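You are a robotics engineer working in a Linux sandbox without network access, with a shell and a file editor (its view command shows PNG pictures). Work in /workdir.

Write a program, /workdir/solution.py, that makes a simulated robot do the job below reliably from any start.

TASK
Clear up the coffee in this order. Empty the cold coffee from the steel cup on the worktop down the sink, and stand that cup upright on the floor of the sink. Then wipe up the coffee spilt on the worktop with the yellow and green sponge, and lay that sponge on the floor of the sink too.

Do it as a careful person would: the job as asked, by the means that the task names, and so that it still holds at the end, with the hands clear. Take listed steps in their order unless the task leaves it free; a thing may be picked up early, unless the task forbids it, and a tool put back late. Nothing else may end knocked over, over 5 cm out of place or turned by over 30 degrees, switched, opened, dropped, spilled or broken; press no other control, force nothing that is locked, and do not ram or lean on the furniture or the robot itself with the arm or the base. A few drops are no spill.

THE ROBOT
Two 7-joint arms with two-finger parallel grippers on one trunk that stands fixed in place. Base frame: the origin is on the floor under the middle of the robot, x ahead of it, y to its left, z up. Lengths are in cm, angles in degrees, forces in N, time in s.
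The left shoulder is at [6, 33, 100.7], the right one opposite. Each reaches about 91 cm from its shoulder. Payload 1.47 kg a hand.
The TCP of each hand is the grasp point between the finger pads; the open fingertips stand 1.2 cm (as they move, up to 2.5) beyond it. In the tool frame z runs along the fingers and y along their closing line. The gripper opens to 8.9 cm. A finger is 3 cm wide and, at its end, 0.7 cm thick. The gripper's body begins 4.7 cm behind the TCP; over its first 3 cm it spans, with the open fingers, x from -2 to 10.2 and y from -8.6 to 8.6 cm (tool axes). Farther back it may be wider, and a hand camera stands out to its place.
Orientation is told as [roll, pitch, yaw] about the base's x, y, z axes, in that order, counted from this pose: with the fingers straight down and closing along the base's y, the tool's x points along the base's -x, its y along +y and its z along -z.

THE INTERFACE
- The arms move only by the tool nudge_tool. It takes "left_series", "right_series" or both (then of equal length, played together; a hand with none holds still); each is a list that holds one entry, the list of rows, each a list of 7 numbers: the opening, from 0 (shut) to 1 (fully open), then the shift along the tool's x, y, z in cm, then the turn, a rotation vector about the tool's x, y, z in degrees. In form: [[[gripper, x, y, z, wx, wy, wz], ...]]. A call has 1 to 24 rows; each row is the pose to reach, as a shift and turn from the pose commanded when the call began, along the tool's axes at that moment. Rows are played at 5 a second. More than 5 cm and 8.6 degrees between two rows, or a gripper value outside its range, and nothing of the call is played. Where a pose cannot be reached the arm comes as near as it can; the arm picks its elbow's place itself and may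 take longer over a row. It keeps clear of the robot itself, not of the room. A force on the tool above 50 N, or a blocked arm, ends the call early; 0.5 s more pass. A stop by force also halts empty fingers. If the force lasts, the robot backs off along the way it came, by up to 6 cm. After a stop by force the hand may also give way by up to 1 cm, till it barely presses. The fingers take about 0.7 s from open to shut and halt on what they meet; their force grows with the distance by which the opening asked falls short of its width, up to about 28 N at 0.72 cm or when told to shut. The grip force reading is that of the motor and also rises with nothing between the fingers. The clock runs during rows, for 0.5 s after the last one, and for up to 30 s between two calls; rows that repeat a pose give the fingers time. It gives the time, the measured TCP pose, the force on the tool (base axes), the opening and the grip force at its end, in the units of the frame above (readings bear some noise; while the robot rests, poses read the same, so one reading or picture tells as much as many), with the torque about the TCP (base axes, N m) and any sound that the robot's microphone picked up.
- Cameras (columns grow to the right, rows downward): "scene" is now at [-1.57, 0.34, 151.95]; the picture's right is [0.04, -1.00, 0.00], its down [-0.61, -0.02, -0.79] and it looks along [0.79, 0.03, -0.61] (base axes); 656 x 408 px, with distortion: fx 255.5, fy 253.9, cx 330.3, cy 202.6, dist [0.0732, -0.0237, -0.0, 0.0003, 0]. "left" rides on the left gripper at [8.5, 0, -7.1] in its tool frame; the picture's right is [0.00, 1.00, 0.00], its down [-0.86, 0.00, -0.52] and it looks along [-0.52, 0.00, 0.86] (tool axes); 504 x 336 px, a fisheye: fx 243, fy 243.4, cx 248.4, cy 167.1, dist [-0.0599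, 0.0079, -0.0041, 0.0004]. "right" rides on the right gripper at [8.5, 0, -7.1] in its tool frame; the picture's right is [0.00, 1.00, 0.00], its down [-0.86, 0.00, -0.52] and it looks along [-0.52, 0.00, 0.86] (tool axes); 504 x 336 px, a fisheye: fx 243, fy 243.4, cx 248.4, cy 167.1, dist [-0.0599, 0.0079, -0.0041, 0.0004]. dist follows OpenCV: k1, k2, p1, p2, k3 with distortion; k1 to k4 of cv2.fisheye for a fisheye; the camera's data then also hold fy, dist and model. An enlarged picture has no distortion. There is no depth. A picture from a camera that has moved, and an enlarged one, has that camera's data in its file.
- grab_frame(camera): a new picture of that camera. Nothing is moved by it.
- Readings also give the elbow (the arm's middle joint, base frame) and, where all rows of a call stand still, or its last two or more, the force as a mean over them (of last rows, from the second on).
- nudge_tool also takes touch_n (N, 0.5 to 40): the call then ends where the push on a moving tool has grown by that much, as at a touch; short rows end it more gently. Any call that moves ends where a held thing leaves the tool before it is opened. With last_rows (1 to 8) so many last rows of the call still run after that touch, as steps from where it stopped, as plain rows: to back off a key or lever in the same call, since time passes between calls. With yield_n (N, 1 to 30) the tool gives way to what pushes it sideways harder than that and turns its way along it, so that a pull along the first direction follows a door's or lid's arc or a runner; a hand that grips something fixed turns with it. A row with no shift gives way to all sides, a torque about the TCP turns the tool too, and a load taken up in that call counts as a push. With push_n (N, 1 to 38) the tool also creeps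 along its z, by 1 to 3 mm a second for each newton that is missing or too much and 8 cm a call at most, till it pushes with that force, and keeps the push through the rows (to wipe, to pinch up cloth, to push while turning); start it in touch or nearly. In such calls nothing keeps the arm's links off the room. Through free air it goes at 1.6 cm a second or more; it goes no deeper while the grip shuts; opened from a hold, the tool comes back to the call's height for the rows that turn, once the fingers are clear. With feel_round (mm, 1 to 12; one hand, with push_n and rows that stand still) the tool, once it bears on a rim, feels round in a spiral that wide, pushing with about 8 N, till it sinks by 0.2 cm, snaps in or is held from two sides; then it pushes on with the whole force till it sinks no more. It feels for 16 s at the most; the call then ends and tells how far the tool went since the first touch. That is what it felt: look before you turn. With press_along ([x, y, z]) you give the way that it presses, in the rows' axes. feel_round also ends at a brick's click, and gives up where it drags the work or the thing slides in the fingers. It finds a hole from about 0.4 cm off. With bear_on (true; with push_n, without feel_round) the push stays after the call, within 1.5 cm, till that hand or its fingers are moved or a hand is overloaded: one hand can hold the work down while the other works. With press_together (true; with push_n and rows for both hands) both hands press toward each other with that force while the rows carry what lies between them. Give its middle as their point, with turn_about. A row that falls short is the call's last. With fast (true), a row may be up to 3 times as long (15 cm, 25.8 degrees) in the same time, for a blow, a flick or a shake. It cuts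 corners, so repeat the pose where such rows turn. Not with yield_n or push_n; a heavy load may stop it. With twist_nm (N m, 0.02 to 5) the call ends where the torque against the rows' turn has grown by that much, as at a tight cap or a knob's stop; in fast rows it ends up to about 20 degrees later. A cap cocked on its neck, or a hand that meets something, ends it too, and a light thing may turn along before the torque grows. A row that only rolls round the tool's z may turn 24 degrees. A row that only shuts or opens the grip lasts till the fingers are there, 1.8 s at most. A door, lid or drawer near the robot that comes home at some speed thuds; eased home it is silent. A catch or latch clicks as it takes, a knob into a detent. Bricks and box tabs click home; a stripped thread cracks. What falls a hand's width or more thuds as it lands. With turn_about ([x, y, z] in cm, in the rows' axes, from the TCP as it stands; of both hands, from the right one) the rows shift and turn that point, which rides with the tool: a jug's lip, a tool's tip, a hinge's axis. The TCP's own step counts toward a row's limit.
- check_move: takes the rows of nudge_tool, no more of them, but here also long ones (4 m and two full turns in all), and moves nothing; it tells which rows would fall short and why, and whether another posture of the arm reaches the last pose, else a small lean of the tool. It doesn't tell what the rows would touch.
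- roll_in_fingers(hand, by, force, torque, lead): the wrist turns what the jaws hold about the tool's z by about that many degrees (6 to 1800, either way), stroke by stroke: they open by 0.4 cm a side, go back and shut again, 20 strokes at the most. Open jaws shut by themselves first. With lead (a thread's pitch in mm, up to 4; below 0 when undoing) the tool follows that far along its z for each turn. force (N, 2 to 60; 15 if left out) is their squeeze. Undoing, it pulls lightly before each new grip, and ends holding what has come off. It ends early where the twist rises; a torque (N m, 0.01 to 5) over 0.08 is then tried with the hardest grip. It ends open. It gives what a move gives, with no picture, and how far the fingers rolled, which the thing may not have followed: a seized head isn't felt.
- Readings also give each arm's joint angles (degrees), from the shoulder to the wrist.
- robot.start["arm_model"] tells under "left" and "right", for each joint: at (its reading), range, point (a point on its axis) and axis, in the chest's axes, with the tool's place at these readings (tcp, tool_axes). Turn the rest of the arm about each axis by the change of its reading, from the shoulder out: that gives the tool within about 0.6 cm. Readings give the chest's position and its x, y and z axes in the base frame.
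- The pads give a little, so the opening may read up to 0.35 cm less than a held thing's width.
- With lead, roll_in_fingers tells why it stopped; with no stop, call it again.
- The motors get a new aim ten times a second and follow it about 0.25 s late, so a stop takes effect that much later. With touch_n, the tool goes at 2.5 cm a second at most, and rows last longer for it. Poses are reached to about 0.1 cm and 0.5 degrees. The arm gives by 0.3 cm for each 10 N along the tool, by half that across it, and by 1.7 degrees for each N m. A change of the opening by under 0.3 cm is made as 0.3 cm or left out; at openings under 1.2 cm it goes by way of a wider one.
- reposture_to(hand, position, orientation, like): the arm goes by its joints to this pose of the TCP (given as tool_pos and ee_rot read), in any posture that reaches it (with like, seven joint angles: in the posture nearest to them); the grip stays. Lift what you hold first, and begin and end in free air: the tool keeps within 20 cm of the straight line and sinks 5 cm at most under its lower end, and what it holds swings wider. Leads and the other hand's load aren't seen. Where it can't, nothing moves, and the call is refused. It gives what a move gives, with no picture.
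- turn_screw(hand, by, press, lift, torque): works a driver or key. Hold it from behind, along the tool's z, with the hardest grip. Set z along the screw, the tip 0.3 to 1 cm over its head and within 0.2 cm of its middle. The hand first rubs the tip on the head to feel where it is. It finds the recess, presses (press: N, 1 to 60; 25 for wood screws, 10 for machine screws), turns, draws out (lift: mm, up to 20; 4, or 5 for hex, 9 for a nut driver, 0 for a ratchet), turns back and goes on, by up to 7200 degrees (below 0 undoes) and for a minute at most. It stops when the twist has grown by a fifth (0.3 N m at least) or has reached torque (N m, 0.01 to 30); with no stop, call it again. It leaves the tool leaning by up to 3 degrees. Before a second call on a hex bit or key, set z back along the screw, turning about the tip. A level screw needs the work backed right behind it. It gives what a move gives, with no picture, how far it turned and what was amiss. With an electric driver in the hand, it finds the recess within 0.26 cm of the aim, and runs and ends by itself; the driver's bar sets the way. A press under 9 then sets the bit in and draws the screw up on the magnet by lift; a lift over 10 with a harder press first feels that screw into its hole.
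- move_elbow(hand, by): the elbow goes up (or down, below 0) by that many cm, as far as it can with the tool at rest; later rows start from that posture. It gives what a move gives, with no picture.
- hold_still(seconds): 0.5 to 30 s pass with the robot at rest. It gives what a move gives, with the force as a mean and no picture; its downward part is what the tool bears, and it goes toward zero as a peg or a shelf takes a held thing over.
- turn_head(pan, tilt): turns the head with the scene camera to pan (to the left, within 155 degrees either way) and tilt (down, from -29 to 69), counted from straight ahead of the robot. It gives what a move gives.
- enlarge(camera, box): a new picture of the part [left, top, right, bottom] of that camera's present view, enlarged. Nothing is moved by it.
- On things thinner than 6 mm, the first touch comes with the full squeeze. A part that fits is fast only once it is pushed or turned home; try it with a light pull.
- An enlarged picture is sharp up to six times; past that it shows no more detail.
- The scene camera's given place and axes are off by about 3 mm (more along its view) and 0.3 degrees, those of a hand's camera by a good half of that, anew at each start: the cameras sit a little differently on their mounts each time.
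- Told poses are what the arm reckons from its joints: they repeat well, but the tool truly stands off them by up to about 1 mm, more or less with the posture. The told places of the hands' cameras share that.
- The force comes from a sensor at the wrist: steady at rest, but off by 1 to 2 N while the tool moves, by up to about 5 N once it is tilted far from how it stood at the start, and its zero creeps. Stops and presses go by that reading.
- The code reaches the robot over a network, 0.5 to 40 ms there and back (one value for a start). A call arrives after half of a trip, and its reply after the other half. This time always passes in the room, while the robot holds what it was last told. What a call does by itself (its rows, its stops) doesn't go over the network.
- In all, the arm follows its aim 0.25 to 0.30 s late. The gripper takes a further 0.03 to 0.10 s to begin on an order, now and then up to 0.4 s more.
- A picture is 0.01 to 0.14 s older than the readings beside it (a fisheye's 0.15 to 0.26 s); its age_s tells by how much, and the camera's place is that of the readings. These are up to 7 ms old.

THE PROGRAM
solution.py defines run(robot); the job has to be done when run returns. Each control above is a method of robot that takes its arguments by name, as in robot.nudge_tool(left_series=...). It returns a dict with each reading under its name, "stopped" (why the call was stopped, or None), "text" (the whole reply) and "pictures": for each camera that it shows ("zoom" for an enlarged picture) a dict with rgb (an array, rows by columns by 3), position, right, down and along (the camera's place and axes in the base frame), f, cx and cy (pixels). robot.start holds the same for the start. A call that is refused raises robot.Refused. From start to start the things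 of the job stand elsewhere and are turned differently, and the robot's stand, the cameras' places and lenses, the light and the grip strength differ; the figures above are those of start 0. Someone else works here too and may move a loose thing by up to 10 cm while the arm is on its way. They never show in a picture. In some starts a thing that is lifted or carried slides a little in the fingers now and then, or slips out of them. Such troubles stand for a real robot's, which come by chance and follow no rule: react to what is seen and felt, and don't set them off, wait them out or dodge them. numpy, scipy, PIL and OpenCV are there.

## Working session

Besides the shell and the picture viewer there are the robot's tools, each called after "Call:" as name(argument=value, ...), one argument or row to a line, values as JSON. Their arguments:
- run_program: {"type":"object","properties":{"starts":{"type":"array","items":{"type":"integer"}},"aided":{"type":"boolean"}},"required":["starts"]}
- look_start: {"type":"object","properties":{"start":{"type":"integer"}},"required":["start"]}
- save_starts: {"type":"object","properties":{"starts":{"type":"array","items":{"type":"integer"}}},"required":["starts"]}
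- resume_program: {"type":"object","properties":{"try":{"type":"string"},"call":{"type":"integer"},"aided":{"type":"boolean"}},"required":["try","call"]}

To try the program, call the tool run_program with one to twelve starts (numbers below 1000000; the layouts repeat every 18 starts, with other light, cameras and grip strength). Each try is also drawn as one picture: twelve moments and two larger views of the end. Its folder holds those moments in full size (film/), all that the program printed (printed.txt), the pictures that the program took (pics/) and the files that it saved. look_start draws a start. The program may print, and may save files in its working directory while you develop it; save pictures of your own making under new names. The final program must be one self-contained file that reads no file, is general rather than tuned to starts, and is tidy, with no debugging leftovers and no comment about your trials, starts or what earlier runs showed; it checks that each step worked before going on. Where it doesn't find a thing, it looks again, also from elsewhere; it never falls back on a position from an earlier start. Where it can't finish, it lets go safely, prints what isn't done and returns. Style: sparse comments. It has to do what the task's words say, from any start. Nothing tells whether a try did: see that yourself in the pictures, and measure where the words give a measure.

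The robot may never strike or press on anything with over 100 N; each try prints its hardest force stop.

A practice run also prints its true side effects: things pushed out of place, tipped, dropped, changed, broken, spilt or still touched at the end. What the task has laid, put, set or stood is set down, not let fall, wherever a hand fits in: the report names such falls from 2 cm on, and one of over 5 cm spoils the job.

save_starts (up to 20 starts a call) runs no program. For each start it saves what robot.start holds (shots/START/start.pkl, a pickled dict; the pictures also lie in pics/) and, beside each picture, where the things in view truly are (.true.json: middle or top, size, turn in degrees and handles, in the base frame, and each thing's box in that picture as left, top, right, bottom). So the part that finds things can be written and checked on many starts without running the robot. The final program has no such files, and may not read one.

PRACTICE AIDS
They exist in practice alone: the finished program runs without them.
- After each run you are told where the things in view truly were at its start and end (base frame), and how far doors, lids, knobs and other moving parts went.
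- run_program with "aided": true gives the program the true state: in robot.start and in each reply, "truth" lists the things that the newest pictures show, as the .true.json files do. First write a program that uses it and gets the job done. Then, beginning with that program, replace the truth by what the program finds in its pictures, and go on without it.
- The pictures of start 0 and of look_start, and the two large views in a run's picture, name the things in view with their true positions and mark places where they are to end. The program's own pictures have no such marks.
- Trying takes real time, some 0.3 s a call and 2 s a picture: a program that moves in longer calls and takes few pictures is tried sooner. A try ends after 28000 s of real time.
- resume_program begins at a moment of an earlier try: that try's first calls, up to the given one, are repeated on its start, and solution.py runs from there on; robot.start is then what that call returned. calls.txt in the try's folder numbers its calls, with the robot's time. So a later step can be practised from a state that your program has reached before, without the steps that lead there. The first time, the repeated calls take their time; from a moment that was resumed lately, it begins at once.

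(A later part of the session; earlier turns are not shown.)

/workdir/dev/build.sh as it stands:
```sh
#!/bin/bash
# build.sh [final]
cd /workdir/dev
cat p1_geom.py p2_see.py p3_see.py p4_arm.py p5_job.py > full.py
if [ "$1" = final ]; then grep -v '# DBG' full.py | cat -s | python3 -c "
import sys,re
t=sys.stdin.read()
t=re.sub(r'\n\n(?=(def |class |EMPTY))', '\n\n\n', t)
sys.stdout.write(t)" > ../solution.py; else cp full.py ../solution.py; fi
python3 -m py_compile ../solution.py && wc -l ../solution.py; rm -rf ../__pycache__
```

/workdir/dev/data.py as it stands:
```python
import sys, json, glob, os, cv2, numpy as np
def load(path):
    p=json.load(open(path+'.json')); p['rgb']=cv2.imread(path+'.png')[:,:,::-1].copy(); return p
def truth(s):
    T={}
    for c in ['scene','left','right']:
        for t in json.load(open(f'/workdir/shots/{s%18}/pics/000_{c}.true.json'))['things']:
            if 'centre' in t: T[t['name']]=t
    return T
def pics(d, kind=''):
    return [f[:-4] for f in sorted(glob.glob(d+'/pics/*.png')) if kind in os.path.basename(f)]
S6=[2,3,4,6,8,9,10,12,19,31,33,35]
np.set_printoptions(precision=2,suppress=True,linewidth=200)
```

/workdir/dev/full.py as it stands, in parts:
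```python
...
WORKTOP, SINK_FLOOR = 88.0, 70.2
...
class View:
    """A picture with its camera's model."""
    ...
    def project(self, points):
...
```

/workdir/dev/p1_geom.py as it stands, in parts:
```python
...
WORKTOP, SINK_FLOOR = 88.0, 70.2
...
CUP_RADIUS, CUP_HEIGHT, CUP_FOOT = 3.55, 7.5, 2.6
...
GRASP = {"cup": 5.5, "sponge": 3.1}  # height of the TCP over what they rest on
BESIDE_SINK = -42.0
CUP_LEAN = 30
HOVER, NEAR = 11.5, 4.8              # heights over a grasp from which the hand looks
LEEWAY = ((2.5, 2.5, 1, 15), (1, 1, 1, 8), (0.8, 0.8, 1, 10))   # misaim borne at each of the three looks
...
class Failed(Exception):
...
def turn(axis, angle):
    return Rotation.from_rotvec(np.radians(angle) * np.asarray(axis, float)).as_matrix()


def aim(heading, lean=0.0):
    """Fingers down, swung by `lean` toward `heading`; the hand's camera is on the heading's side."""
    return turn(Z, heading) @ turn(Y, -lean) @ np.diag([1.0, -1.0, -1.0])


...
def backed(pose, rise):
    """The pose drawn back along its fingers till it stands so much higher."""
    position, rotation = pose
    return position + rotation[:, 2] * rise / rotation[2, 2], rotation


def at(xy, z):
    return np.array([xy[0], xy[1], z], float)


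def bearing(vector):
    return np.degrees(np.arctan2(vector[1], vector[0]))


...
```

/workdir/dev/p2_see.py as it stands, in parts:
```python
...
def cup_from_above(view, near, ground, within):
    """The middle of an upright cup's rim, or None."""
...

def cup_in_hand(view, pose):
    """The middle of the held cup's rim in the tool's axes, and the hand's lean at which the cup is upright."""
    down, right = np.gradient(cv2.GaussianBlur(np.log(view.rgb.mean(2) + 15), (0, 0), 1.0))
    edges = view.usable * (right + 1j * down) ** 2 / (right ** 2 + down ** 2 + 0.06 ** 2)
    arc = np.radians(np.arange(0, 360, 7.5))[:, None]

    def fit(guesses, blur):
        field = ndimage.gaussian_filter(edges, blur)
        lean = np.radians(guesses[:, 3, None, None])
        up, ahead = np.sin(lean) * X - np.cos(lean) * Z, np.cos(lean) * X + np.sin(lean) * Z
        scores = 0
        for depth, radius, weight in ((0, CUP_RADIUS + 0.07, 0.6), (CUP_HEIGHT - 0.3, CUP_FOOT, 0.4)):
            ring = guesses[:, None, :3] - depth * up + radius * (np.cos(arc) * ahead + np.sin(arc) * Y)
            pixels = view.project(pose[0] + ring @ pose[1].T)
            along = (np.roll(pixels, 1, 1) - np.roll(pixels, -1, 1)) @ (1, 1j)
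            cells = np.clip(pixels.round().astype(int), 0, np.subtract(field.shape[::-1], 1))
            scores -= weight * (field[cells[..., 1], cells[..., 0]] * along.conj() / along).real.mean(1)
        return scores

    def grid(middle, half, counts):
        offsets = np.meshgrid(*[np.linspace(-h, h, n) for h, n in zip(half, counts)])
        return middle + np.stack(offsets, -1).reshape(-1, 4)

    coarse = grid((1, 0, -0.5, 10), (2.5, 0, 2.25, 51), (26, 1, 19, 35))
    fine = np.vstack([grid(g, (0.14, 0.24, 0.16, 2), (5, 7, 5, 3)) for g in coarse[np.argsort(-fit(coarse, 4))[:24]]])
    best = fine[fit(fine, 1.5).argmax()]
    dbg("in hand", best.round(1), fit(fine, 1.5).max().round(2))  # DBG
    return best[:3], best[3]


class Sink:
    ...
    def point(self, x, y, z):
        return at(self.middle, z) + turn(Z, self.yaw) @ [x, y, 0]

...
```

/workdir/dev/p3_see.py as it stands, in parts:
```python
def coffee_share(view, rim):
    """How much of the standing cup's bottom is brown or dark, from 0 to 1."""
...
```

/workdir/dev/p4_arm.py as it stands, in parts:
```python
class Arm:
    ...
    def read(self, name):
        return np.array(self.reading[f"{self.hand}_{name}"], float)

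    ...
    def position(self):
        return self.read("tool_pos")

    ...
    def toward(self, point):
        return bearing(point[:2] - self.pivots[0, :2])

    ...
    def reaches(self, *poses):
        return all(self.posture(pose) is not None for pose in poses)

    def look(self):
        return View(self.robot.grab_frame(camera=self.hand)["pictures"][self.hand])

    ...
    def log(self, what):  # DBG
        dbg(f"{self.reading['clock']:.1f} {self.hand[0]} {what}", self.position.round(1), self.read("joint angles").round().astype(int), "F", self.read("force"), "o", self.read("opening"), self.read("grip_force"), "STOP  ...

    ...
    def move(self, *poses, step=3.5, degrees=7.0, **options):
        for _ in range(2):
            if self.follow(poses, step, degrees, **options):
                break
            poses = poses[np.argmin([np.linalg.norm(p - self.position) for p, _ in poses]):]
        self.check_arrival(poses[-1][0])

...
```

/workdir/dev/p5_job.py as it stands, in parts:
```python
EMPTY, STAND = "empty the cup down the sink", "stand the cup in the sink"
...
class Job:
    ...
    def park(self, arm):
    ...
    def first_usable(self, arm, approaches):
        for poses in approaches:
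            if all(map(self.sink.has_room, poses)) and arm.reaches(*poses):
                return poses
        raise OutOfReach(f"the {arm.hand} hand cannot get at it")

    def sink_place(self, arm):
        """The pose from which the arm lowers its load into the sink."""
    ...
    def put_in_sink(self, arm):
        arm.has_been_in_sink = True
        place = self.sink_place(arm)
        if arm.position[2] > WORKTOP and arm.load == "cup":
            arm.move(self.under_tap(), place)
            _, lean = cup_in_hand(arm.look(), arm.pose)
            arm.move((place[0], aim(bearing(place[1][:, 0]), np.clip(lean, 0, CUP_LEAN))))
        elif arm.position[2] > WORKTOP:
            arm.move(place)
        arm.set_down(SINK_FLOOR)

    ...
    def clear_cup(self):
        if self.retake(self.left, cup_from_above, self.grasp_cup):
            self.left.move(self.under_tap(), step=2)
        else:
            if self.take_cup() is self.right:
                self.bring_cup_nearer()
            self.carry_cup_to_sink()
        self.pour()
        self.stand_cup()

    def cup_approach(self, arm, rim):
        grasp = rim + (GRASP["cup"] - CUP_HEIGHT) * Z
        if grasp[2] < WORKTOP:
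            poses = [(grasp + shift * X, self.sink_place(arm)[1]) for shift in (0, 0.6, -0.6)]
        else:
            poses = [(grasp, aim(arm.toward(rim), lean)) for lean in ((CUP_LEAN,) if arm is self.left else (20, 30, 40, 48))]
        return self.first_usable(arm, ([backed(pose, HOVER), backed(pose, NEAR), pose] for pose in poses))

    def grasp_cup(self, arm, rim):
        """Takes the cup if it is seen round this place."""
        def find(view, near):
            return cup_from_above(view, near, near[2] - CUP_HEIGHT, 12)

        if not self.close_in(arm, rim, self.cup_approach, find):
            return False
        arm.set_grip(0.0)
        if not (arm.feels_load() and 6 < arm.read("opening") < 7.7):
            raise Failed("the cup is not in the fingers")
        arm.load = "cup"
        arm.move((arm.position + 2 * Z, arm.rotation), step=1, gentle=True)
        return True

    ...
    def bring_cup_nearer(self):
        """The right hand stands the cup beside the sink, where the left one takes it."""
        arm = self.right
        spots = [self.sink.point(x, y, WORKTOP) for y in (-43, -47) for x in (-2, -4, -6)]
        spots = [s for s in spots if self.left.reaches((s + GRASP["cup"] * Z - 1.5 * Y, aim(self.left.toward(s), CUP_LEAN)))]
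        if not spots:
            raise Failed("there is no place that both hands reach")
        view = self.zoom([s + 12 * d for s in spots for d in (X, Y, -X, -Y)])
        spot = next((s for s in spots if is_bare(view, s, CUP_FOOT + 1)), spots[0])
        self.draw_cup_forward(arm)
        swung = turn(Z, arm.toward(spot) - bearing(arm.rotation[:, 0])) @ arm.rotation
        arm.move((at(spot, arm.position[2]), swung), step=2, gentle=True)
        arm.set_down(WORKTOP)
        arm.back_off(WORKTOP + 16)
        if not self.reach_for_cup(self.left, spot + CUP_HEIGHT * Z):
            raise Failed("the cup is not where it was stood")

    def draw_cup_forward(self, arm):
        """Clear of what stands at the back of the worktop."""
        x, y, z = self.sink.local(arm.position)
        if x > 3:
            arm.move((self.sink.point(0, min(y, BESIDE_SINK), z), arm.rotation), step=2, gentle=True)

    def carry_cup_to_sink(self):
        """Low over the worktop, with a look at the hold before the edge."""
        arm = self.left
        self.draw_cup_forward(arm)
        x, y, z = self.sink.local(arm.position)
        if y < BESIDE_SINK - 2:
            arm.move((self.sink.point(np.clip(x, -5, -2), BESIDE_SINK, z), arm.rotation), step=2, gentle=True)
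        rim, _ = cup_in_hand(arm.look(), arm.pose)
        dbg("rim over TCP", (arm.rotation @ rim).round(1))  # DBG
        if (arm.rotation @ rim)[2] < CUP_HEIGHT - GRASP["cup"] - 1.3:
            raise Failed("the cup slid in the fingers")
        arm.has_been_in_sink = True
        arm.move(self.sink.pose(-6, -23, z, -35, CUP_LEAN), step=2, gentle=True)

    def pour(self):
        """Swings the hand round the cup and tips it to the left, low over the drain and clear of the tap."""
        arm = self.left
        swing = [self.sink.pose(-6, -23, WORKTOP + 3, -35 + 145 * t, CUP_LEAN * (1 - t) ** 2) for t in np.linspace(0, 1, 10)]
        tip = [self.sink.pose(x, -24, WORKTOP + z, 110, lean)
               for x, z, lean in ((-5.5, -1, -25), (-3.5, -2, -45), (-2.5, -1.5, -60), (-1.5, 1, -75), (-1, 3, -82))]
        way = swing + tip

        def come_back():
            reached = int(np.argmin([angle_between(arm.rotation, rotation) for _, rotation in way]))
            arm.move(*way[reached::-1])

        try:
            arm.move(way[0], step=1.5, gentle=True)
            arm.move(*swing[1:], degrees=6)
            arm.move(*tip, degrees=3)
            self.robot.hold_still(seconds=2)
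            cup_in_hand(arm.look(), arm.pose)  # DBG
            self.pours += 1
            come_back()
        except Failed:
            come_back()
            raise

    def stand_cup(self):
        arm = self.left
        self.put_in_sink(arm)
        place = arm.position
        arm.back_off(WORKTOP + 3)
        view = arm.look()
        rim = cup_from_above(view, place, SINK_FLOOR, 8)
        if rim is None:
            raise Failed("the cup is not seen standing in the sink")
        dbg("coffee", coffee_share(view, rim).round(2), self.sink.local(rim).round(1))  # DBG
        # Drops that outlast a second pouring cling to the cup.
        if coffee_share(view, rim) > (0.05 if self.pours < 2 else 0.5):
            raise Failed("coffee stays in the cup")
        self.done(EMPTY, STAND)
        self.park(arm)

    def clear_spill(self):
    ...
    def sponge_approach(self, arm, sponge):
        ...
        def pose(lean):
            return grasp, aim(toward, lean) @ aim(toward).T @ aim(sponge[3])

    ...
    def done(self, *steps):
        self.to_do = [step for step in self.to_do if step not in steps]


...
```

```bash
cd /workdir/dev; python3 - <<'E'
t=open('p5_job.py').read()
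i=t.index('        rim, _ = cup_in_hand(arm.look(), arm.pose)'); j=t.index('        arm.has_been_in_sink = True\n        arm.move(self.sink.pose(-6, -23, z')
t=t[:i]+'''        view = arm.look()  # DBG
        for h in (0, 1, 2): cup_from_above(view, arm.position, arm.position[2] - 5.5 - h, 1.2)  # DBG
'''+t[j:]
t=t.replace('''        arm.move((at(spot, arm.position[2]), swung), step=2, gentle=True)
''','''        arm.move((at(spot, arm.position[2]), swung), step=2, gentle=True)
        view = arm.look()  # DBG
        for h in (0, 1, 2): cup_from_above(view, arm.position, arm.position[2] - 5.5 - h, 1.2)  # DBG
''')
open('p5_job.py','w').write(t)
E
./build.sh; cat t7.py | head -40
```

```text
900 ../solution.py
from full import *
from data import truth
import pickle, time
np.set_printoptions(precision=1,suppress=True,linewidth=200)
class R: pass
for s in range(18):
    r=R(); r.start=pickle.load(open(f'/workdir/shots/{s}/start.pkl','rb')); j=Job(r); T=truth(s)
    j.sink=Sink(np.array(T['kitchen sink']['centre']),0); rim=at(T['steel cup']['centre'],95.5); out=[]
    t=time.time()
    for arm in (j.left,j.right):
        try:
            p=j.cup_approach(arm,rim); out.append((arm.hand,round(np.degrees(np.arccos(min(1,-p[2][1][2,2])))),[round(arm.posture(q)[3]) for q in p])); break
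        except OutOfReach: pass
    sp=T['sponge']; k=np.array(sp['corners'])[:,:2]; e=max(k[1]-k[0],k[2]-k[1],key=np.linalg.norm); h=55+(bearing(e)-55+90)%180-90
    p=j.sponge_approach(np.r_[sp['centre'][:2],88,h]); out.append(('sp',round(h),round(np.degrees(np.arccos(min(1,-p[2][1][2,2])))),[round(j.right.posture(q)[3]) for q in p],round(j.right.posture(p[2])[6])))
    a=j.sink_place(j.right)[0]; out.append(('lay',j.sink.local(a[0])[:2]))
    ok=[j.left.reaches(j.sink.pose(-24,-21,113,-30,35)),j.right.reaches(j.sink.pose(-20,-58,113,10,25)),j.right.reaches(j.sink.pose(-20,-66,113,10,20)),j.right.reaches(j.sink.pose(-9,-38,93.5,20,0))]+[j.right.reaches(j.sink.pose(x,y,115,0,35)) for x, y in ((-14, -48), (-14, -72), (-3, -52))]
    spots=[(x,y) for y in (-43,-47) for x in (-2,-4,-6) if j.left.reaches((j.sink.point(x,y,93.5)-1.5*Y,aim(j.left.toward(j.sink.point(x,y,0)),30)))]
    print(s,out,all(ok),spots[:1],round(time.time()-t,2))
```

Call:
run_program(
  starts=[56,65,72,74],
)

```text
start 56: the program ran to its end; ended at 193 s after 96 calls; force stops 0; side effects: none; picture: runs/010_start56/film.png
truly, at the start (base frame, cm): steel cup middle [87.1, -11.9, 91.8], turned 139.0 degrees; kitchen sink middle [66.5, 23.5, 78.5], turned -90.0 degrees; kitchen sink top [62.0, 23.5, 70.2], turned -90.0 degrees; sponge middle [64.7, -50.6, 89.6]; green rag middle [51.0, -20.1, 88.1], its own corners [[44.5, -14.1, 88.1], [47.8, -28.4, 88.1], [57.5, -26.1, 88.1], [54.1, -11.9, 88.1]], 100% lying open; tap spout middle [77.3, 11.8, 113.6], turned to 0.0 degrees (shut -35.0, open 70.0)
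truly, at the end (base frame, cm): steel cup middle [62.0, 24.3, 74.0], turned 81.0 degrees; kitchen sink middle [66.5, 23.5, 78.5], turned -90.0 degrees; kitchen sink top [62.0, 23.5, 70.2], turned -90.0 degrees; sponge middle [59.7, 2.1, 71.8]; pink rimmed food box middle [59.0, 64.3, 96.9], turned -90.0 degrees; mint dish cloth middle [60.2, 65.8, 97.9], its own corners [[52.9, 69.2, 101.5], [54.0, 61.0, 93.2], [64.4, 61.7, 101.7], [66.0, 68.8, 101.0]], 71% lying open; steel rice bowl middle [56.5, 75.5, 95.4], turned -90.0 degrees; drinking flask cap middle [69.5, 72.8, 109.4], turned -90.0 degrees; steel cup middle [55.0, 86.5, 96.5], turned -90.0 degrees
truly, parts that move: tap spout turns from -35 (shut) to 70 (open) degrees: 0 at the start, 0 to 0 on the way, 0 at the end; tap lever turns from 0 (shut) to 55 (open) degrees: 0 at the start, 0 to 0 on the way, 0 at the end; top kitchen drawer slides from 0 (shut) to 400 (open) mm: 0 at the start, 0 to 0 on the way, 0 at the end; dish soap pump slides from 0 (shut) to 12 (open) mm: -0 at the start, -0 to -0 on the way, -0 at the end; right sink cupboard door turns from 0 (shut) to 100 (open) degrees: 0 at the start, 0 to 0 on the way, 0 at the end; left sink cupboard door turns from 0 (shut) to 100 (open) degrees: 0 at the start, 0 to 0 on the way, 0 at the end
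All done.

start 65: the program ran to its end; ended at 167 s after 79 calls; force stops 0; side effects: none; picture: runs/010_start65/film.png
truly, at the start (base frame, cm): steel cup middle [65.7, -17.8, 91.8], turned 147.0 degrees; kitchen sink middle [66.5, 28.5, 78.5], turned -90.0 degrees; kitchen sink top [62.0, 28.5, 70.2], turned -90.0 degrees; sponge middle [61.3, -50.8, 89.6]; tap spout middle [77.3, 16.8, 113.6], turned to 0.0 degrees (shut -35.0, open 70.0); green rag middle [51.0, -15.1, 88.1], its own corners [[44.5, -9.1, 88.1], [47.8, -23.4, 88.1], [57.5, -21.1, 88.1], [54.1, -6.9, 88.1]], 100% lying open
truly, at the end (base frame, cm): steel cup middle [61.9, 30.1, 74.0], turned 121.0 degrees; kitchen sink middle [66.5, 28.5, 78.5], turned -90.0 degrees; kitchen sink top [62.0, 28.5, 70.2], turned -90.0 degrees; sponge middle [59.4, 6.7, 71.8]; pink rimmed food box middle [59.0, 69.3, 96.9], turned -90.0 degrees; mint dish cloth middle [60.2, 70.8, 97.9], its own corners [[52.9, 74.2, 101.5], [54.0, 66.0, 93.2], [64.4, 66.7, 101.7], [66.0, 73.8, 101.0]], 71% lying open; steel rice bowl middle [56.5, 80.5, 95.4], turned -90.0 degrees
truly, parts that move: tap spout turns from -35 (shut) to 70 (open) degrees: 0 at the start, 0 to 0 on the way, 0 at the end; tap lever turns from 0 (shut) to 55 (open) degrees: 0 at the start, 0 to 0 on the way, 0 at the end; top kitchen drawer slides from 0 (shut) to 400 (open) mm: 0 at the start, 0 to 0 on the way, 0 at the end; dish soap pump slides from 0 (shut) to 12 (open) mm: -0 at the start, -0 to -0 on the way, -0 at the end; right sink cupboard door turns from 0 (shut) to 100 (open) degrees: 0 at the start, 0 to 0 on the way, 0 at the end; left sink cupboard door turns from 0 (shut) to 100 (open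) degrees: 0 at the start, 0 to 0 on the way, 0 at the end
All done.

start 72: the program ran to its end; ended at 175 s after 79 calls; force stops 0; side effects: none; picture: runs/010_start72/film.png
truly, at the start (base frame, cm): steel cup middle [63.5, -22.1, 91.8], turned 107.0 degrees; kitchen sink middle [66.5, 28.5, 78.5], turned -90.0 degrees; kitchen sink top [62.0, 28.5, 70.2], turned -90.0 degrees; sponge middle [57.0, -51.6, 89.6]; green rag middle [51.0, -15.1, 88.1], its own corners [[44.5, -9.1, 88.1], [47.8, -23.4, 88.1], [57.5, -21.0, 88.1], [54.1, -6.9, 88.1]], 100% lying open; tap spout middle [77.3, 16.8, 113.6], turned to 0.0 degrees (shut -35.0, open 70.0)
truly, at the end (base frame, cm): steel cup middle [62.2, 29.9, 74.0], turned 77.0 degrees; kitchen sink middle [66.5, 28.5, 78.5], turned -90.0 degrees; kitchen sink top [62.0, 28.5, 70.2], turned -90.0 degrees; sponge middle [60.2, 7.2, 71.8]; pink rimmed food box middle [59.0, 69.3, 96.9], turned -90.0 degrees; mint dish cloth middle [60.2, 70.8, 97.9], its own corners [[52.9, 74.2, 101.5], [54.0, 66.0, 93.2], [64.4, 66.7, 101.7], [66.0, 73.9, 101.0]], 71% lying open; steel rice bowl middle [56.5, 80.5, 95.4], turned -90.0 degrees
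truly, parts that move: tap spout turns from -35 (shut) to 70 (open) degrees: 0 at the start, 0 to 0 on the way, 0 at the end; tap lever turns from 0 (shut) to 55 (open) degrees: 0 at the start, 0 to 0 on the way, 0 at the end; top kitchen drawer slides from 0 (shut) to 400 (open) mm: 0 at the start, 0 to 0 on the way, 0 at the end; dish soap pump slides from 0 (shut) to 12 (open) mm: -0 at the start, -0 to -0 on the way, -0 at the end; right sink cupboard door turns from 0 (shut) to 100 (open) degrees: 0 at the start, 0 to 0 on the way, 0 at the end; left sink cupboard door turns from 0 (shut) to 100 (open) degrees: 0 at the start, 0 to 0 on the way, 0 at the end
All done.

start 74: the program ran to its end; ended at 191 s after 96 calls; force stops 0; side effects: none; picture: runs/010_start74/film.png
truly, at the start (base frame, cm): steel cup middle [87.1, -11.9, 91.8], turned 139.0 degrees; kitchen sink middle [66.5, 23.5, 78.5], turned -90.0 degrees; kitchen sink top [62.0, 23.5, 70.2], turned -90.0 degrees; sponge middle [64.7, -50.6, 89.6]; green rag middle [51.0, -20.1, 88.1], its own corners [[44.5, -14.1, 88.1], [47.8, -28.4, 88.1], [57.5, -26.0, 88.1], [54.1, -11.9, 88.1]], 100% lying open; tap spout middle [77.3, 11.8, 113.6], turned to 0.0 degrees (shut -35.0, open 70.0)
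truly, at the end (base frame, cm): steel cup middle [61.9, 25.7, 74.0], turned 96.0 degrees; kitchen sink middle [66.5, 23.5, 78.5], turned -90.0 degrees; kitchen sink top [62.0, 23.5, 70.2], turned -90.0 degrees; sponge middle [59.7, 2.1, 71.8]; pink rimmed food box middle [59.0, 64.3, 96.9], turned -90.0 degrees; mint dish cloth middle [60.2, 65.8, 97.9], its own corners [[52.9, 69.2, 101.5], [54.0, 61.0, 93.2], [64.4, 61.7, 101.7], [66.0, 68.9, 101.0]], 71% lying open; steel rice bowl middle [56.5, 75.5, 95.4], turned -90.0 degrees; drinking flask cap middle [69.5, 72.8, 109.4], turned -90.0 degrees; steel cup middle [55.0, 86.5, 96.5], turned -90.0 degrees
truly, parts that move: tap spout turns from -35 (shut) to 70 (open) degrees: 0 at the start, 0 to 0 on the way, 0 at the end; tap lever turns from 0 (shut) to 55 (open) degrees: 0 at the start, 0 to 0 on the way, 0 at the end; top kitchen drawer slides from 0 (shut) to 400 (open) mm: 0 at the start, 0 to 0 on the way, 0 at the end; dish soap pump slides from 0 (shut) to 12 (open) mm: -0 at the start, -0 to -0 on the way, -0 at the end; right sink cupboard door turns from 0 (shut) to 100 (open) degrees: 0 at the start, 0 to 0 on the way, 0 at the end; left sink cupboard door turns from 0 (shut) to 100 (open) degrees: 0 at the start, 0 to 0 on the way, 0 at the end
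All done.
```

```bash
cd /workdir/runs; for d in 010_*; do echo "== $d"; sed -n '/^cups/,/^coffee/p' $d/log.txt | grep -v "seen\|swing" | sed 's/\[[- 0-9]*\] F/F/; s/STOP stopped in row.*/STOP/' | awk '/o 8.8/{next} {print}' | cut -c1-110; done
```

```text
== 010_start56
cups [array([ 87.3, -12. ,  95.5])]
  ring 0.76
  ring 0.77
  ring 0.68
21.3 r 1  [ 87.  -11.7  93.5] F [-0.6  0.4 -0.5] o 6.97 23.8  
22.4 r 3  [ 87.  -11.7  95.5] F [-0.3  0.8 -1.9] o 6.97 23.8  
26.5 r 17  [ 65.7 -18.3  95.4] F [-0.6  0.7 -2. ] o 6.97 24.0  
27.4 r 2  [ 63.7 -19.4  95.5] F [-0.2  0.2 -1.9] o 6.97 24.5  
  ring 0.67
  ring 0.63
  ring 0.55
29.8 r 15 {'touch_n': 3} [ 63.7 -19.3  93.5] F [-0.2  0.4 -0.5] o 6.97 23.9 STOP
  ring 0.82
  ring 0.82
  ring 0.61
48.7 l 1  [ 63.8 -19.4  93.5] F [-0.3  1.2  1.5] o 7.23 24.3  
49.8 l 3  [ 63.7 -19.3  95.5] F [-0.2  0.  -1.3] o 7.23 24.2  
  ring 0.59
  ring 0.66
  ring 0.59
53.7 l 16  [60.1  0.8 95.5] F [ 0.1  0.  -1.1] o 7.12 21.4  
55.2 l 5  [60.2  0.7 91. ] F [-0.2  0.3 -1.1] o 7.12 21.7  
58.4 l 13  [60.2  0.8 91.1] F [-0.1  0.  -1.1] o 7.07 20.4  
61.6 l 13  [60.2  0.7 91. ] F [-0.1  0.1 -1.2] o 7.07 21.2  
65.0 l 14  [62.3 -0.2 86.2] F [-0.3  0.2 -1.1] o 6.97 22.5  
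68.5 l 14  [65.2 -0.4 91. ] F [-0.3  0.4 -0.8] o 6.92 21.9  
in hand [ 1.6  0.1 -1.9 -2. ] 0.3
76.0 l 17  [60.2  0.8 91. ] F [ 0.1  0.2 -0.5] o 6.84 24.9  
79.9 l 17  [60.3  0.7 91. ] F [ 0.   0.1 -0.6] o 6.84 25.0  
82.3 l 9  [62.  25.7 88.1] F [ 0.2 -0.1 -0.7] o 6.84 24.4  
in hand [ 1.7  0.1 -1.9  0. ] 0.29
85.0 l 5  [62.2 25.8 88. ] F [-0.2  0.1 -0.7] o 6.84 24.8  
89.3 l 19 {'touch_n': 6} [62.1 25.8 78.6] F [ 0.2  0.1 -0.7] o 6.84 24.6  
91.9 l 19 {'touch_n': 3} [62.1 25.8 76.4] F [-0.1  0.2  0.2] o 6.84 24.5 STOP
  ring 0.66
coffee 0.0 [-5.   0.5 77.7]
== 010_start65
cups [array([ 65.5, -18.2,  95.5]), array([67.3, -1.7, 95.5])]
  ring 0.82
  ring 0.83
  ring 0.62
21.0 l 1  [ 65.6 -17.8  93.5] F [0.2 0.7 0.6] o 7.33 27.6  
22.1 l 3  [ 65.6 -17.8  95.4] F [ 0.3  0.5 -0.2] o 7.33 27.4  
23.4 l 4  [ 63.4 -13.8  95.5] F [-0.1  1.  -0.7] o 7.33 27.2  
  ring 0.59
  ring 0.68
  ring 0.57
27.1 l 15  [60.   5.4 95.4] F [-0.1  0.9 -0.6] o 7.33 27.9  
28.6 l 5  [60.   5.4 91. ] F [ 0.2  0.8 -0.7] o 7.33 27.8  
31.9 l 13  [60.   5.3 91.1] F [ 0.   0.1 -1.1] o 7.33 27.5  
35.0 l 13  [60.   5.4 90.9] F [ 0.3  0.2 -1. ] o 7.23 26.3  
38.4 l 14  [62.1  4.3 86.2] F [-0.2  1.  -0.1] o 7.19 25.1  
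41.7 l 14  [65.   4.2 91. ] F [0.9 3.2 1.1] o 7.19 24.1  
in hand [ 1.2 -0.2 -2.1 25. ] 0.42
49.4 l 17  [60.   5.3 91. ] F [ 0.1 -0.2 -0.6] o 7.19 24.1  
53.3 l 17  [59.9  5.4 91. ] F [ 0.2  0.8 -0.2] o 7.19 24.4  
55.7 l 9  [62.  30.4 88.1] F [-0.2  0.7  0.2] o 6.93 26.9  
in hand [ 1.2 -0.1 -2.  27. ] 0.41
57.6 l 1  [61.9 30.3 88.1] F [-0.2  0.6 -0.1] o 6.93 26.8  
62.0 l 19 {'touch_n': 6} [61.9 30.4 78.7] F [0.  0.6 0.4] o 6.83 24.7  
65.0 l 19 {'touch_n': 3} [61.9 30.3 75.6] F [-0.2  0.5  1.2] o 6.83 24.6 STOP
  ring 0.79
coffee 0.0 [-4.8  1.7 77.7]
== 010_start72
cups [array([ 64.1, -21.9,  95.5]), array([ 48.2, -29.1,  95.5]), array([ 93.4, -32. ,  95.5])]
  ring 0.85
  ring 0.8
  ring 0.7
19.7 l 1  [ 63.4 -22.1  93.6] F [-0.2  0.2  0.5] o 6.96 20.2  
20.9 l 3  [ 63.4 -22.1  95.6] F [ 0.2  0.2 -0.9] o 6.96 20.6  
22.9 l 7  [ 63.4 -13.4  95.6] F [-0.2 -0.2 -0.9] o 6.96 21.6  
  ring 0.54
  ring 0.65
  ring 0.57
26.7 l 15  [61.1  5.7 95.6] F [-0.2 -0.2 -0.6] o 6.87 19.8  
28.3 l 5  [61.   5.5 91. ] F [ 0.  -0.2 -0.5] o 6.75 16.9  
31.5 l 13  [61.   5.6 91. ] F [-0.3 -0.4 -0.8] o 6.75 17.4  
34.7 l 13  [61.   5.6 91.1] F [-0.3 -0.2 -0.7] o 6.75 16.8  
38.1 l 14  [63.1  4.6 86.2] F [ 0.1  0.  -1. ] o 6.81 17.5  
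41.5 l 14  [65.9  4.6 91. ] F [ 0.   0.4 -0.1] o 6.84 16.7  
in hand [ 1.5  0.  -2.1 19. ] 0.4
49.3 l 17  [61.1  5.6 91. ] F [ 0.1  0.2 -0.3] o 6.84 17.0  
53.5 l 17  [61.   5.6 90.9] F [-0.5 -0.1  0.2] o 6.84 17.0  
55.7 l 8  [62.1 30.7 88.1] F [ 0.1 -0.2 -0.2] o 6.84 17.3  
in hand [ 1.4  0.  -2.1 16. ] 0.41
58.5 l 2  [62.2 30.6 88. ] F [-0.4 -0.2 -0.2] o 6.69 17.8  
62.9 l 19 {'touch_n': 6} [62.2 30.5 78.7] F [ 0.1  0.1 -0.1] o 6.69 18.0  
66.5 l 19 {'touch_n': 3} [62.2 30.5 74.9] F [-0.1 -0.2  0.1] o 6.69 17.9 STOP
  ring 0.85
coffee 0.0 [-4.9  1.2 77.7]
== 010_start74
cups [array([ 87.6, -11.3,  95.5]), array([67.8, -4.8, 95.5]), array([83.7, -4.5, 95.5])]
  ring 0.78
  ring 0.84
  ring 0.75
19.2 r 1  [ 87.  -11.5  93.6] F [0.4 0.1 0.3] o 7.17 24.4  
20.4 r 3  [ 87.  -11.5  95.5] F [ 0.2  0.  -0.8] o 7.17 23.4  
24.3 r 17  [ 66.6 -18.2  95.4] F [ 0.2  0.1 -0.9] o 7.17 23.8  
25.3 r 2  [ 64.6 -19.2  95.5] F [ 0.3 -0.1 -1.1] o 7.17 24.3  
  ring 0.66
  ring 0.56
  ring 0.54
27.6 r 15 {'touch_n': 3} [ 64.7 -19.2  93.5] F [ 0.4 -0.5  0.6] o 7.17 24.1 STOP
  ring 0.7
  ring 0.8
  ring 0.66
45.8 l 1  [ 64.5 -19.4  93.6] F [-0.7  0.6  3. ] o 7.31 24.7  
47.1 l 3  [ 64.5 -19.4  95.5] F [ 0.1 -0.3 -1. ] o 7.31 25.1  
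  ring 0.59
  ring 0.68
  ring 0.57
51.7 l 16  [60.6  0.8 95.4] F [ 0.2  0.  -1.2] o 7.28 24.6  
53.2 l 5  [60.6  0.7 91.1] F [ 0.2 -0.2 -0.9] o 7.28 24.7  
56.3 l 13  [60.6  0.9 91. ] F [ 0.3  0.2 -1.2] o 7.28 24.5  
59.5 l 13  [60.5  0.8 91.1] F [ 0.1 -0.1 -1.2] o 7.28 24.0  
62.8 l 14  [62.8 -0.2 86.2] F [ 0.1  0.  -0.9] o 7.28 23.7  
66.2 l 14  [65.6 -0.2 91. ] F [-0.3  0.2 -0.4] o 7.28 23.3  
in hand [ 1.   0.  -1.5 27. ] 0.46
73.7 l 17  [60.6  0.9 91. ] F [ 0.1  0.1 -0.6] o 7.28 23.8  
77.8 l 17  [60.6  0.8 91. ] F [ 0.7  0.2 -0.5] o 7.28 23.9  
80.2 l 9  [61.9 25.8 88.2] F [-0.1 -0.2 -0.3] o 7.28 23.8  
in hand [ 0.8  0.2 -1.6 26. ] 0.45
82.0 l 1  [61.9 25.8 87.9] F [-0.2  0.2 -0.5] o 7.28 23.6  
86.3 l 19 {'touch_n': 6} [61.9 25.8 78.7] F [ 0.1  0.  -0.2] o 7.28 23.8  
89.2 l 19 {'touch_n': 3} [61.9 25.8 76. ] F [-0.1 -0.1 -0.1] o 7.28 23.9 STOP
  ring 0.86
coffee 0.0 [-4.8  1.8 77.7]
```

```bash
cd /workdir/dev; python3 - <<'E'
from full import *
from data import *
import full; full.dbg=lambda *a:None
ims=[]
for d in ('010_start56','010_start72'):
    fs=pics(f'/workdir/runs/{d}','_left')
    for f in fs[-3:]:
        v=View(load(f)); im=np.ascontiguousarray((255*(v.rgb/255)**0.6).astype(np.uint8)[:,:,::-1])
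        if f==fs[-1]:
            rim=cup_from_above(v,v.position,SINK_FLOOR,15); a=np.linspace(0,6.28,24)[:,None]
            for p in v.project(rim-7*Z+1.6*(np.cos(a)*X+np.sin(a)*Y)): im[int(p[1]),int(p[0])]=(0,0,255)
            c=v.project(rim).astype(int); im=cv2.resize(im[c[1]-56:c[1]+56,c[0]-84:c[0]+84],(504,336),interpolation=cv2.INTER_CUBIC)
        ims.append(im)
cv2.imwrite('/workdir/v/a.png',np.vstack([np.hstack(ims[:3]),np.hstack(ims[3:])]))
E
cd ../runs; for d in 008_* 009_*; do grep -E "^[0-9.]+ [lr] " $d/log.txt | python3 -c "
import sys,re
L=[(l.split()[1],l.split()[2],float(re.search(r'F \[(.*?)\]',l).group(1).split()[2]),float(re.search(r' o (\S+)',l).group(1))) for l in sys.stdin]
out=[]
for i,(h,n,f,o) in enumerate(L):
    if 6<o<8 and L[i-1][3]>8: out.append(h+' free %.1f lift '%L[i-1][2]+' '.join('%.1f'%x[2] for x in L[i+1:i+4]))
print('$d',out)"; done
```

```text
008_start40 ['l free 0.6 lift -0.9 -0.8 -0.3']
008_start41 ['r free 0.4 lift -1.0 -1.0 0.4', 'l free -0.5 lift -1.6 -1.7 -1.5']
008_start42 ['l free 0.1 lift -1.6 -1.7 -1.4']
008_start45 ['l free 0.0 lift -1.3 -1.3 -1.0']
008_start55 ['l free -0.1 lift -2.1 -1.6 -1.8']
008_start56 ['r free -0.5 lift -2.1 2.1 2.3', 'l free 0.1 lift -1.3 -1.1 -0.9']
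009_start54 ['l free -1.0 lift -2.2 -1.9 -1.9']
009_start57 ['r free 0.7 lift -0.8 -0.6 0.7', 'l free 0.4 lift -0.5 -0.7 -0.6']
009_start61 ['r free 0.3 lift -1.0 -1.3 0.3', 'l free -0.2 lift -1.4 -1.2 -0.7']
009_start62 ['r free -0.2 lift -1.3 -1.6 -1.2', 'l free -0.4 lift -1.3 -1.5 -1.2']
009_start64 ['l free 0.6 lift -0.7 -0.5 -0.7']
009_start65 ['l free 0.1 lift -0.3 -0.8 -0.5']
009_start67 ['l free 0.2 lift -0.8 -1.0 -0.8']
009_start68 ['l free 0.0 lift -1.2 -1.1 -1.1']
009_start69 ['l free 0.1 lift -1.3 -1.2 -1.3']
009_start70 ['l free 0.3 lift -1.0 -0.8 -0.8']
009_start71 ['l free -0.1 lift -1.1 -1.1 -1.1']
```

View /workdir/v/a.png

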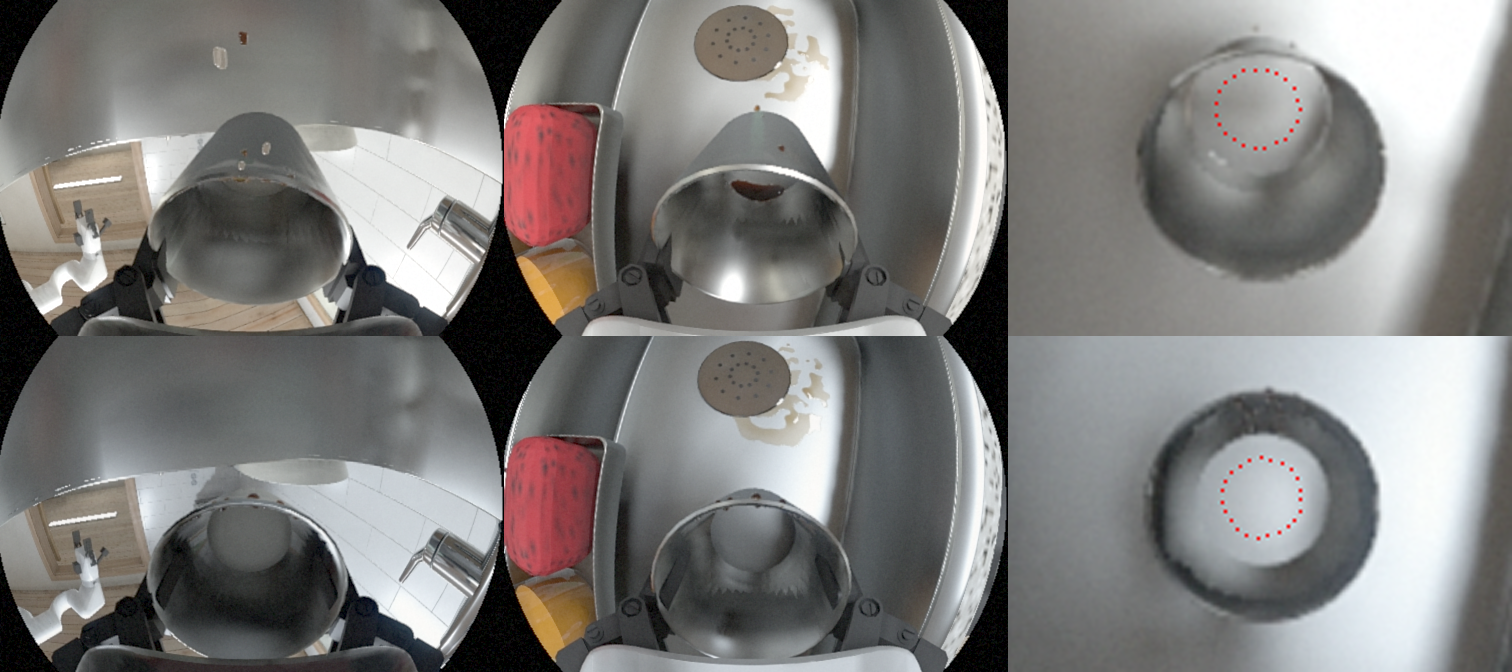

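```bash
cd /workdir/dev; python3 - <<'E'
def sub(path, old, new):
    t=open(path).read(); assert t.count(old)==1, (path, old[:60], t.count(old)); open(path,'w').write(t.replace(old,new))
P='p5_job.py'
t=open(P).read()
t=t.replace('''        view = arm.look()  # DBG
        for h in (0, 1, 2): cup_from_above(view, arm.position, arm.position[2] - 5.5 - h, 1.2)  # DBG
''','')
open(P,'w').write(t)
sub(P,'''        """Low over the worktop, with a look at the hold before the edge."""
        arm = self.left
        self.draw_cup_forward(arm)
''','''        """Low over the worktop; at its edge the cup's weight has to be on the hand still."""
        arm = self.left
        lifted = arm.read("force")[2]
        self.draw_cup_forward(arm)
''')
sub(P,'''        arm.has_been_in_sink = True
        arm.move(self.sink.pose(-6, -23, z''','''        if arm.read("force")[2] > lifted + 1.2:
            raise Failed("the cup slid down in the fingers")
        arm.has_been_in_sink = True
        arm.move(self.sink.pose(-6, -23, z''')
sub(P,'''        self.pour()
        self.stand_cup()
''','''        tipped = self.pour()
        covered = self.stand_cup()
        if covered > 0.5 or (self.pours < 3 and (tipped < 95 or covered > 0.05)):
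            raise Failed("coffee stays in the cup")
        self.done(EMPTY, STAND)
        self.park(self.left)
''')
sub(P,'''        """Swings the hand round the cup and tips it to the left, low over the drain and clear of the tap."""''',
'''        """Tips the cup to the left, low over the drain and clear of the tap; tells by what angle."""''')
sub(P,'''            cup_in_hand(arm.look(), arm.pose)  # DBG
            self.pours += 1
            come_back()
        except Failed:
            come_back()
            raise
''','''            tipped = POUR + upright_lean(arm.look(), arm.pose)
            come_back()
        except Failed:
            come_back()
            raise
        self.pours += 1
        return tipped
''')
sub(P,'(-1, 3, -82))]','(-1, 3, -POUR))]')
sub(P,'''    def stand_cup(self):
''','''    def stand_cup(self):
        """Tells how much of the cup's bottom is still covered with coffee."""
''')
sub(P,'''        # Drops that outlast a second pouring cling to the cup.
        if coffee_share(view, rim) > (0.05 if self.pours < 2 else 0.5):
            raise Failed("coffee stays in the cup")
        self.done(EMPTY, STAND)
        self.park(arm)
''','''        return coffee_share(view, rim)
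''')
sub(P,'''            _, lean = cup_in_hand(arm.look(), arm.pose)
            arm.move((place[0], aim(bearing(place[1][:, 0]), np.clip(lean, 0, CUP_LEAN))))''','''            lean = np.clip(upright_lean(arm.look(), arm.pose), 0, CUP_LEAN)
            arm.move((place[0], aim(bearing(place[1][:, 0]), lean)))''')
t=open(P).read(); i=t.index('    def cup_approach'); j=t.index('    def grasp_cup')
t=t[:i]+'''    def cup_approach(self, arm, rim):
        def approach(shift, heading, lean):
            pose = rim + shift + (GRASP["cup"] - CUP_HEIGHT) * Z, aim(heading, lean)
            return [backed(pose, HOVER), backed(pose, NEAR), pose]

        heading = arm.toward(rim) if rim[2] > WORKTOP else bearing(self.sink_place(arm)[1][:, 0])
        if arm is self.right:
            return self.first_usable(arm, (approach(0, heading, lean) for lean in (20, 30, 40, 48)))
        ahead = turn(Z, heading) @ X   # brings the rim to the middle of the leaning fingers
        asides = (0,) if rim[2] > WORKTOP else (0, 0.6, -0.6)
        return self.first_usable(arm, (approach(ahead + aside * X, heading, CUP_LEAN) for aside in asides))

'''+t[j:]
t=t.replace('''        spots = [s for s in spots if self.left.reaches((s + GRASP["cup"] * Z - 1.5 * Y, aim(self.left.toward(s), CUP_LEAN)))]
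''','''        spots = [s for s in spots if self.left.reaches((s + (1, -2, GRASP["cup"]), aim(self.left.toward(s), CUP_LEAN)))]
''')
open(P,'w').write(t)
sub('p1_geom.py','CUP_LEAN = 30\n','CUP_LEAN, POUR = 30, 82              # lean of the hand that carries the cup, and backward as it pours\n')
sub('p2_see.py','''def cup_in_hand(view, pose):
    """The middle of the held cup's rim in the tool's axes, and the hand's lean at which the cup is upright."""''','''def upright_lean(view, pose):
    """The hand's lean at which the held cup is upright, from a fit of its rim's place and its bottom."""''')
sub('p2_see.py','    return best[:3], best[3]','    return best[3]')
sub('p2_see.py','grid((1, 0, -0.5, 10)','grid((0.7, 0, -1, 10)')
t=open('t7.py').read().replace('j.sponge_approach(np','j.sponge_approach(j.right,np').replace("a=j.sink_place(j.right)[0]","a=j.sink_place(j.right)").replace("j.sink.point(x,y,93.5)-1.5*Y","j.sink.point(x,y,93.5)+(1,-2,0)")
open('t7.py','w').write(t)
E
./build.sh; python3 t7.py
```

```text
905 ../solution.py
0 [('left', 30, [71, 64, 54]), ('sp', 137, 0, [112, 100, 105], -157), ('lay', array([ -6.5, -21.5]))] True [(-2, -43)] 0.06
1 [('left', 30, [76, 69, 61]), ('sp', -15, 0, [107, 93, 98], -5), ('lay', array([ -6.5, -21.5]))] True [(-2, -43)] 0.05
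2 [('right', 40, [85, 71, 55]), ('sp', 29, 0, [96, 79, 85], -46), ('lay', array([ -6.5, -21.5]))] True [(-2, -43)] 0.11
3 [('right', 20, [94, 95, 94]), ('sp', 79, 0, [87, 68, 74], -97), ('lay', array([ -5.5, -21.5]))] True [(-2, -43)] 0.1
4 [('left', 30, [99, 95, 90]), ('sp', 98, 0, [88, 69, 75], -114), ('lay', array([ -5.5, -21.5]))] True [(-2, -43)] 0.08
5 [('right', 20, [105, 107, 107]), ('sp', 56, 0, [81, 58, 65], -66), ('lay', array([ -6.5, -21.5]))] True [(-2, -43)] 0.07
6 [('left', 30, [96, 92, 87]), ('sp', 114, 0, [93, 76, 81], -118), ('lay', array([ -6.5, -21.5]))] True [(-2, -43)] 0.06
7 [('right', 20, [102, 104, 104]), ('sp', -12, 0, [98, 83, 88], -7), ('lay', array([ -6.5, -21.5]))] True [(-2, -43)] 0.08
8 [('right', 20, [104, 106, 105]), ('sp', 96, 0, [106, 92, 97], -121), ('lay', array([ -6.5, -21.5]))] True [(-2, -43)] 0.11
9 [('left', 30, [83, 78, 71]), ('sp', -34, 0, [92, 75, 80], 16), ('lay', array([ -6.5, -21.5]))] True [(-2, -43)] 0.07
10 [('left', 30, [69, 61, 50]), ('sp', 73, 0, [135, 128, 133], -89), ('lay', array([ -6.5, -21.5]))] True [(-2, -43)] 0.06
11 [('left', 30, [76, 69, 61]), ('sp', -13, 0, [104, 90, 95], -5), ('lay', array([ -6.5, -21.5]))] True [(-2, -43)] 0.06
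12 [('right', 20, [93, 94, 94]), ('sp', 117, 10, [84, 55, 57], -130), ('lay', array([ -6.5, -21.5]))] True [(-6, -43)] 0.19
13 [('left', 30, [75, 69, 60]), ('sp', 19, 0, [95, 79, 84], -24), ('lay', array([ -6.5, -21.5]))] True [(-2, -43)] 0.04
14 [('left', 30, [77, 70, 63]), ('sp', 80, 0, [98, 83, 88], -102), ('lay', array([ -6.5, -21.5]))] True [(-2, -43)] 0.09
15 [('left', 30, [84, 79, 72]), ('sp', 124, 0, [124, 115, 120], -135), ('lay', array([ -5.5, -21.5]))] True [(-2, -43)] 0.07
16 [('left', 30, [93, 89, 84]), ('sp', -5, 0, [108, 95, 100], 4), ('lay', array([ -6.5, -21.5]))] True [(-2, -43)] 0.06
17 [('left', 30, [84, 78, 72]), ('sp', 50, 0, [132, 124, 129], -69), ('lay', array([ -6.5, -21.5]))] True [(-2, -43)] 0.07
```

```bash
cd /workdir/dev; python3 - <<'E'
t=open('p5_job.py').read()
old='''            arm.move((self.sink.point(0, min(y, BESIDE_SINK), z), arm.rotation), step=2, gentle=True)'''
assert old in t
t=t.replace(old,'''            y = min(y, BESIDE_SINK) if arm is self.right else y
            arm.move((self.sink.point(0, y, z), arm.rotation), step=2, gentle=True)''')
open('p5_job.py','w').write(t)
E
./build.sh
cat > brief.sh <<'E'
#!/bin/bash
# brief.sh runs/NNN
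for d in "$@"; do echo -n "$(basename $d): "; grep -E "^in hand|^coffee|^film|RETRY|ring" $d/log.txt | sed 's/in hand/H/; s/ring //; s/film \[.* \([-0-9.]\+\) *\]/f\1/; s/  */ /g' | tr '\n' '|' | cut -c1-420; grep -E "^[0-9.]+ l " $d/log.txt | awk '{for(i=1;i<=NF;i++) if($i=="o" && $(i+1)>6 && $(i+1)<8) a[n++]=$(i+1)"/"$(i+2)} END{printf "   grip %s .. %s\n",a[0],a[n-1]}'; done
E
chmod +x brief.sh
```

```text
906 ../solution.py
```

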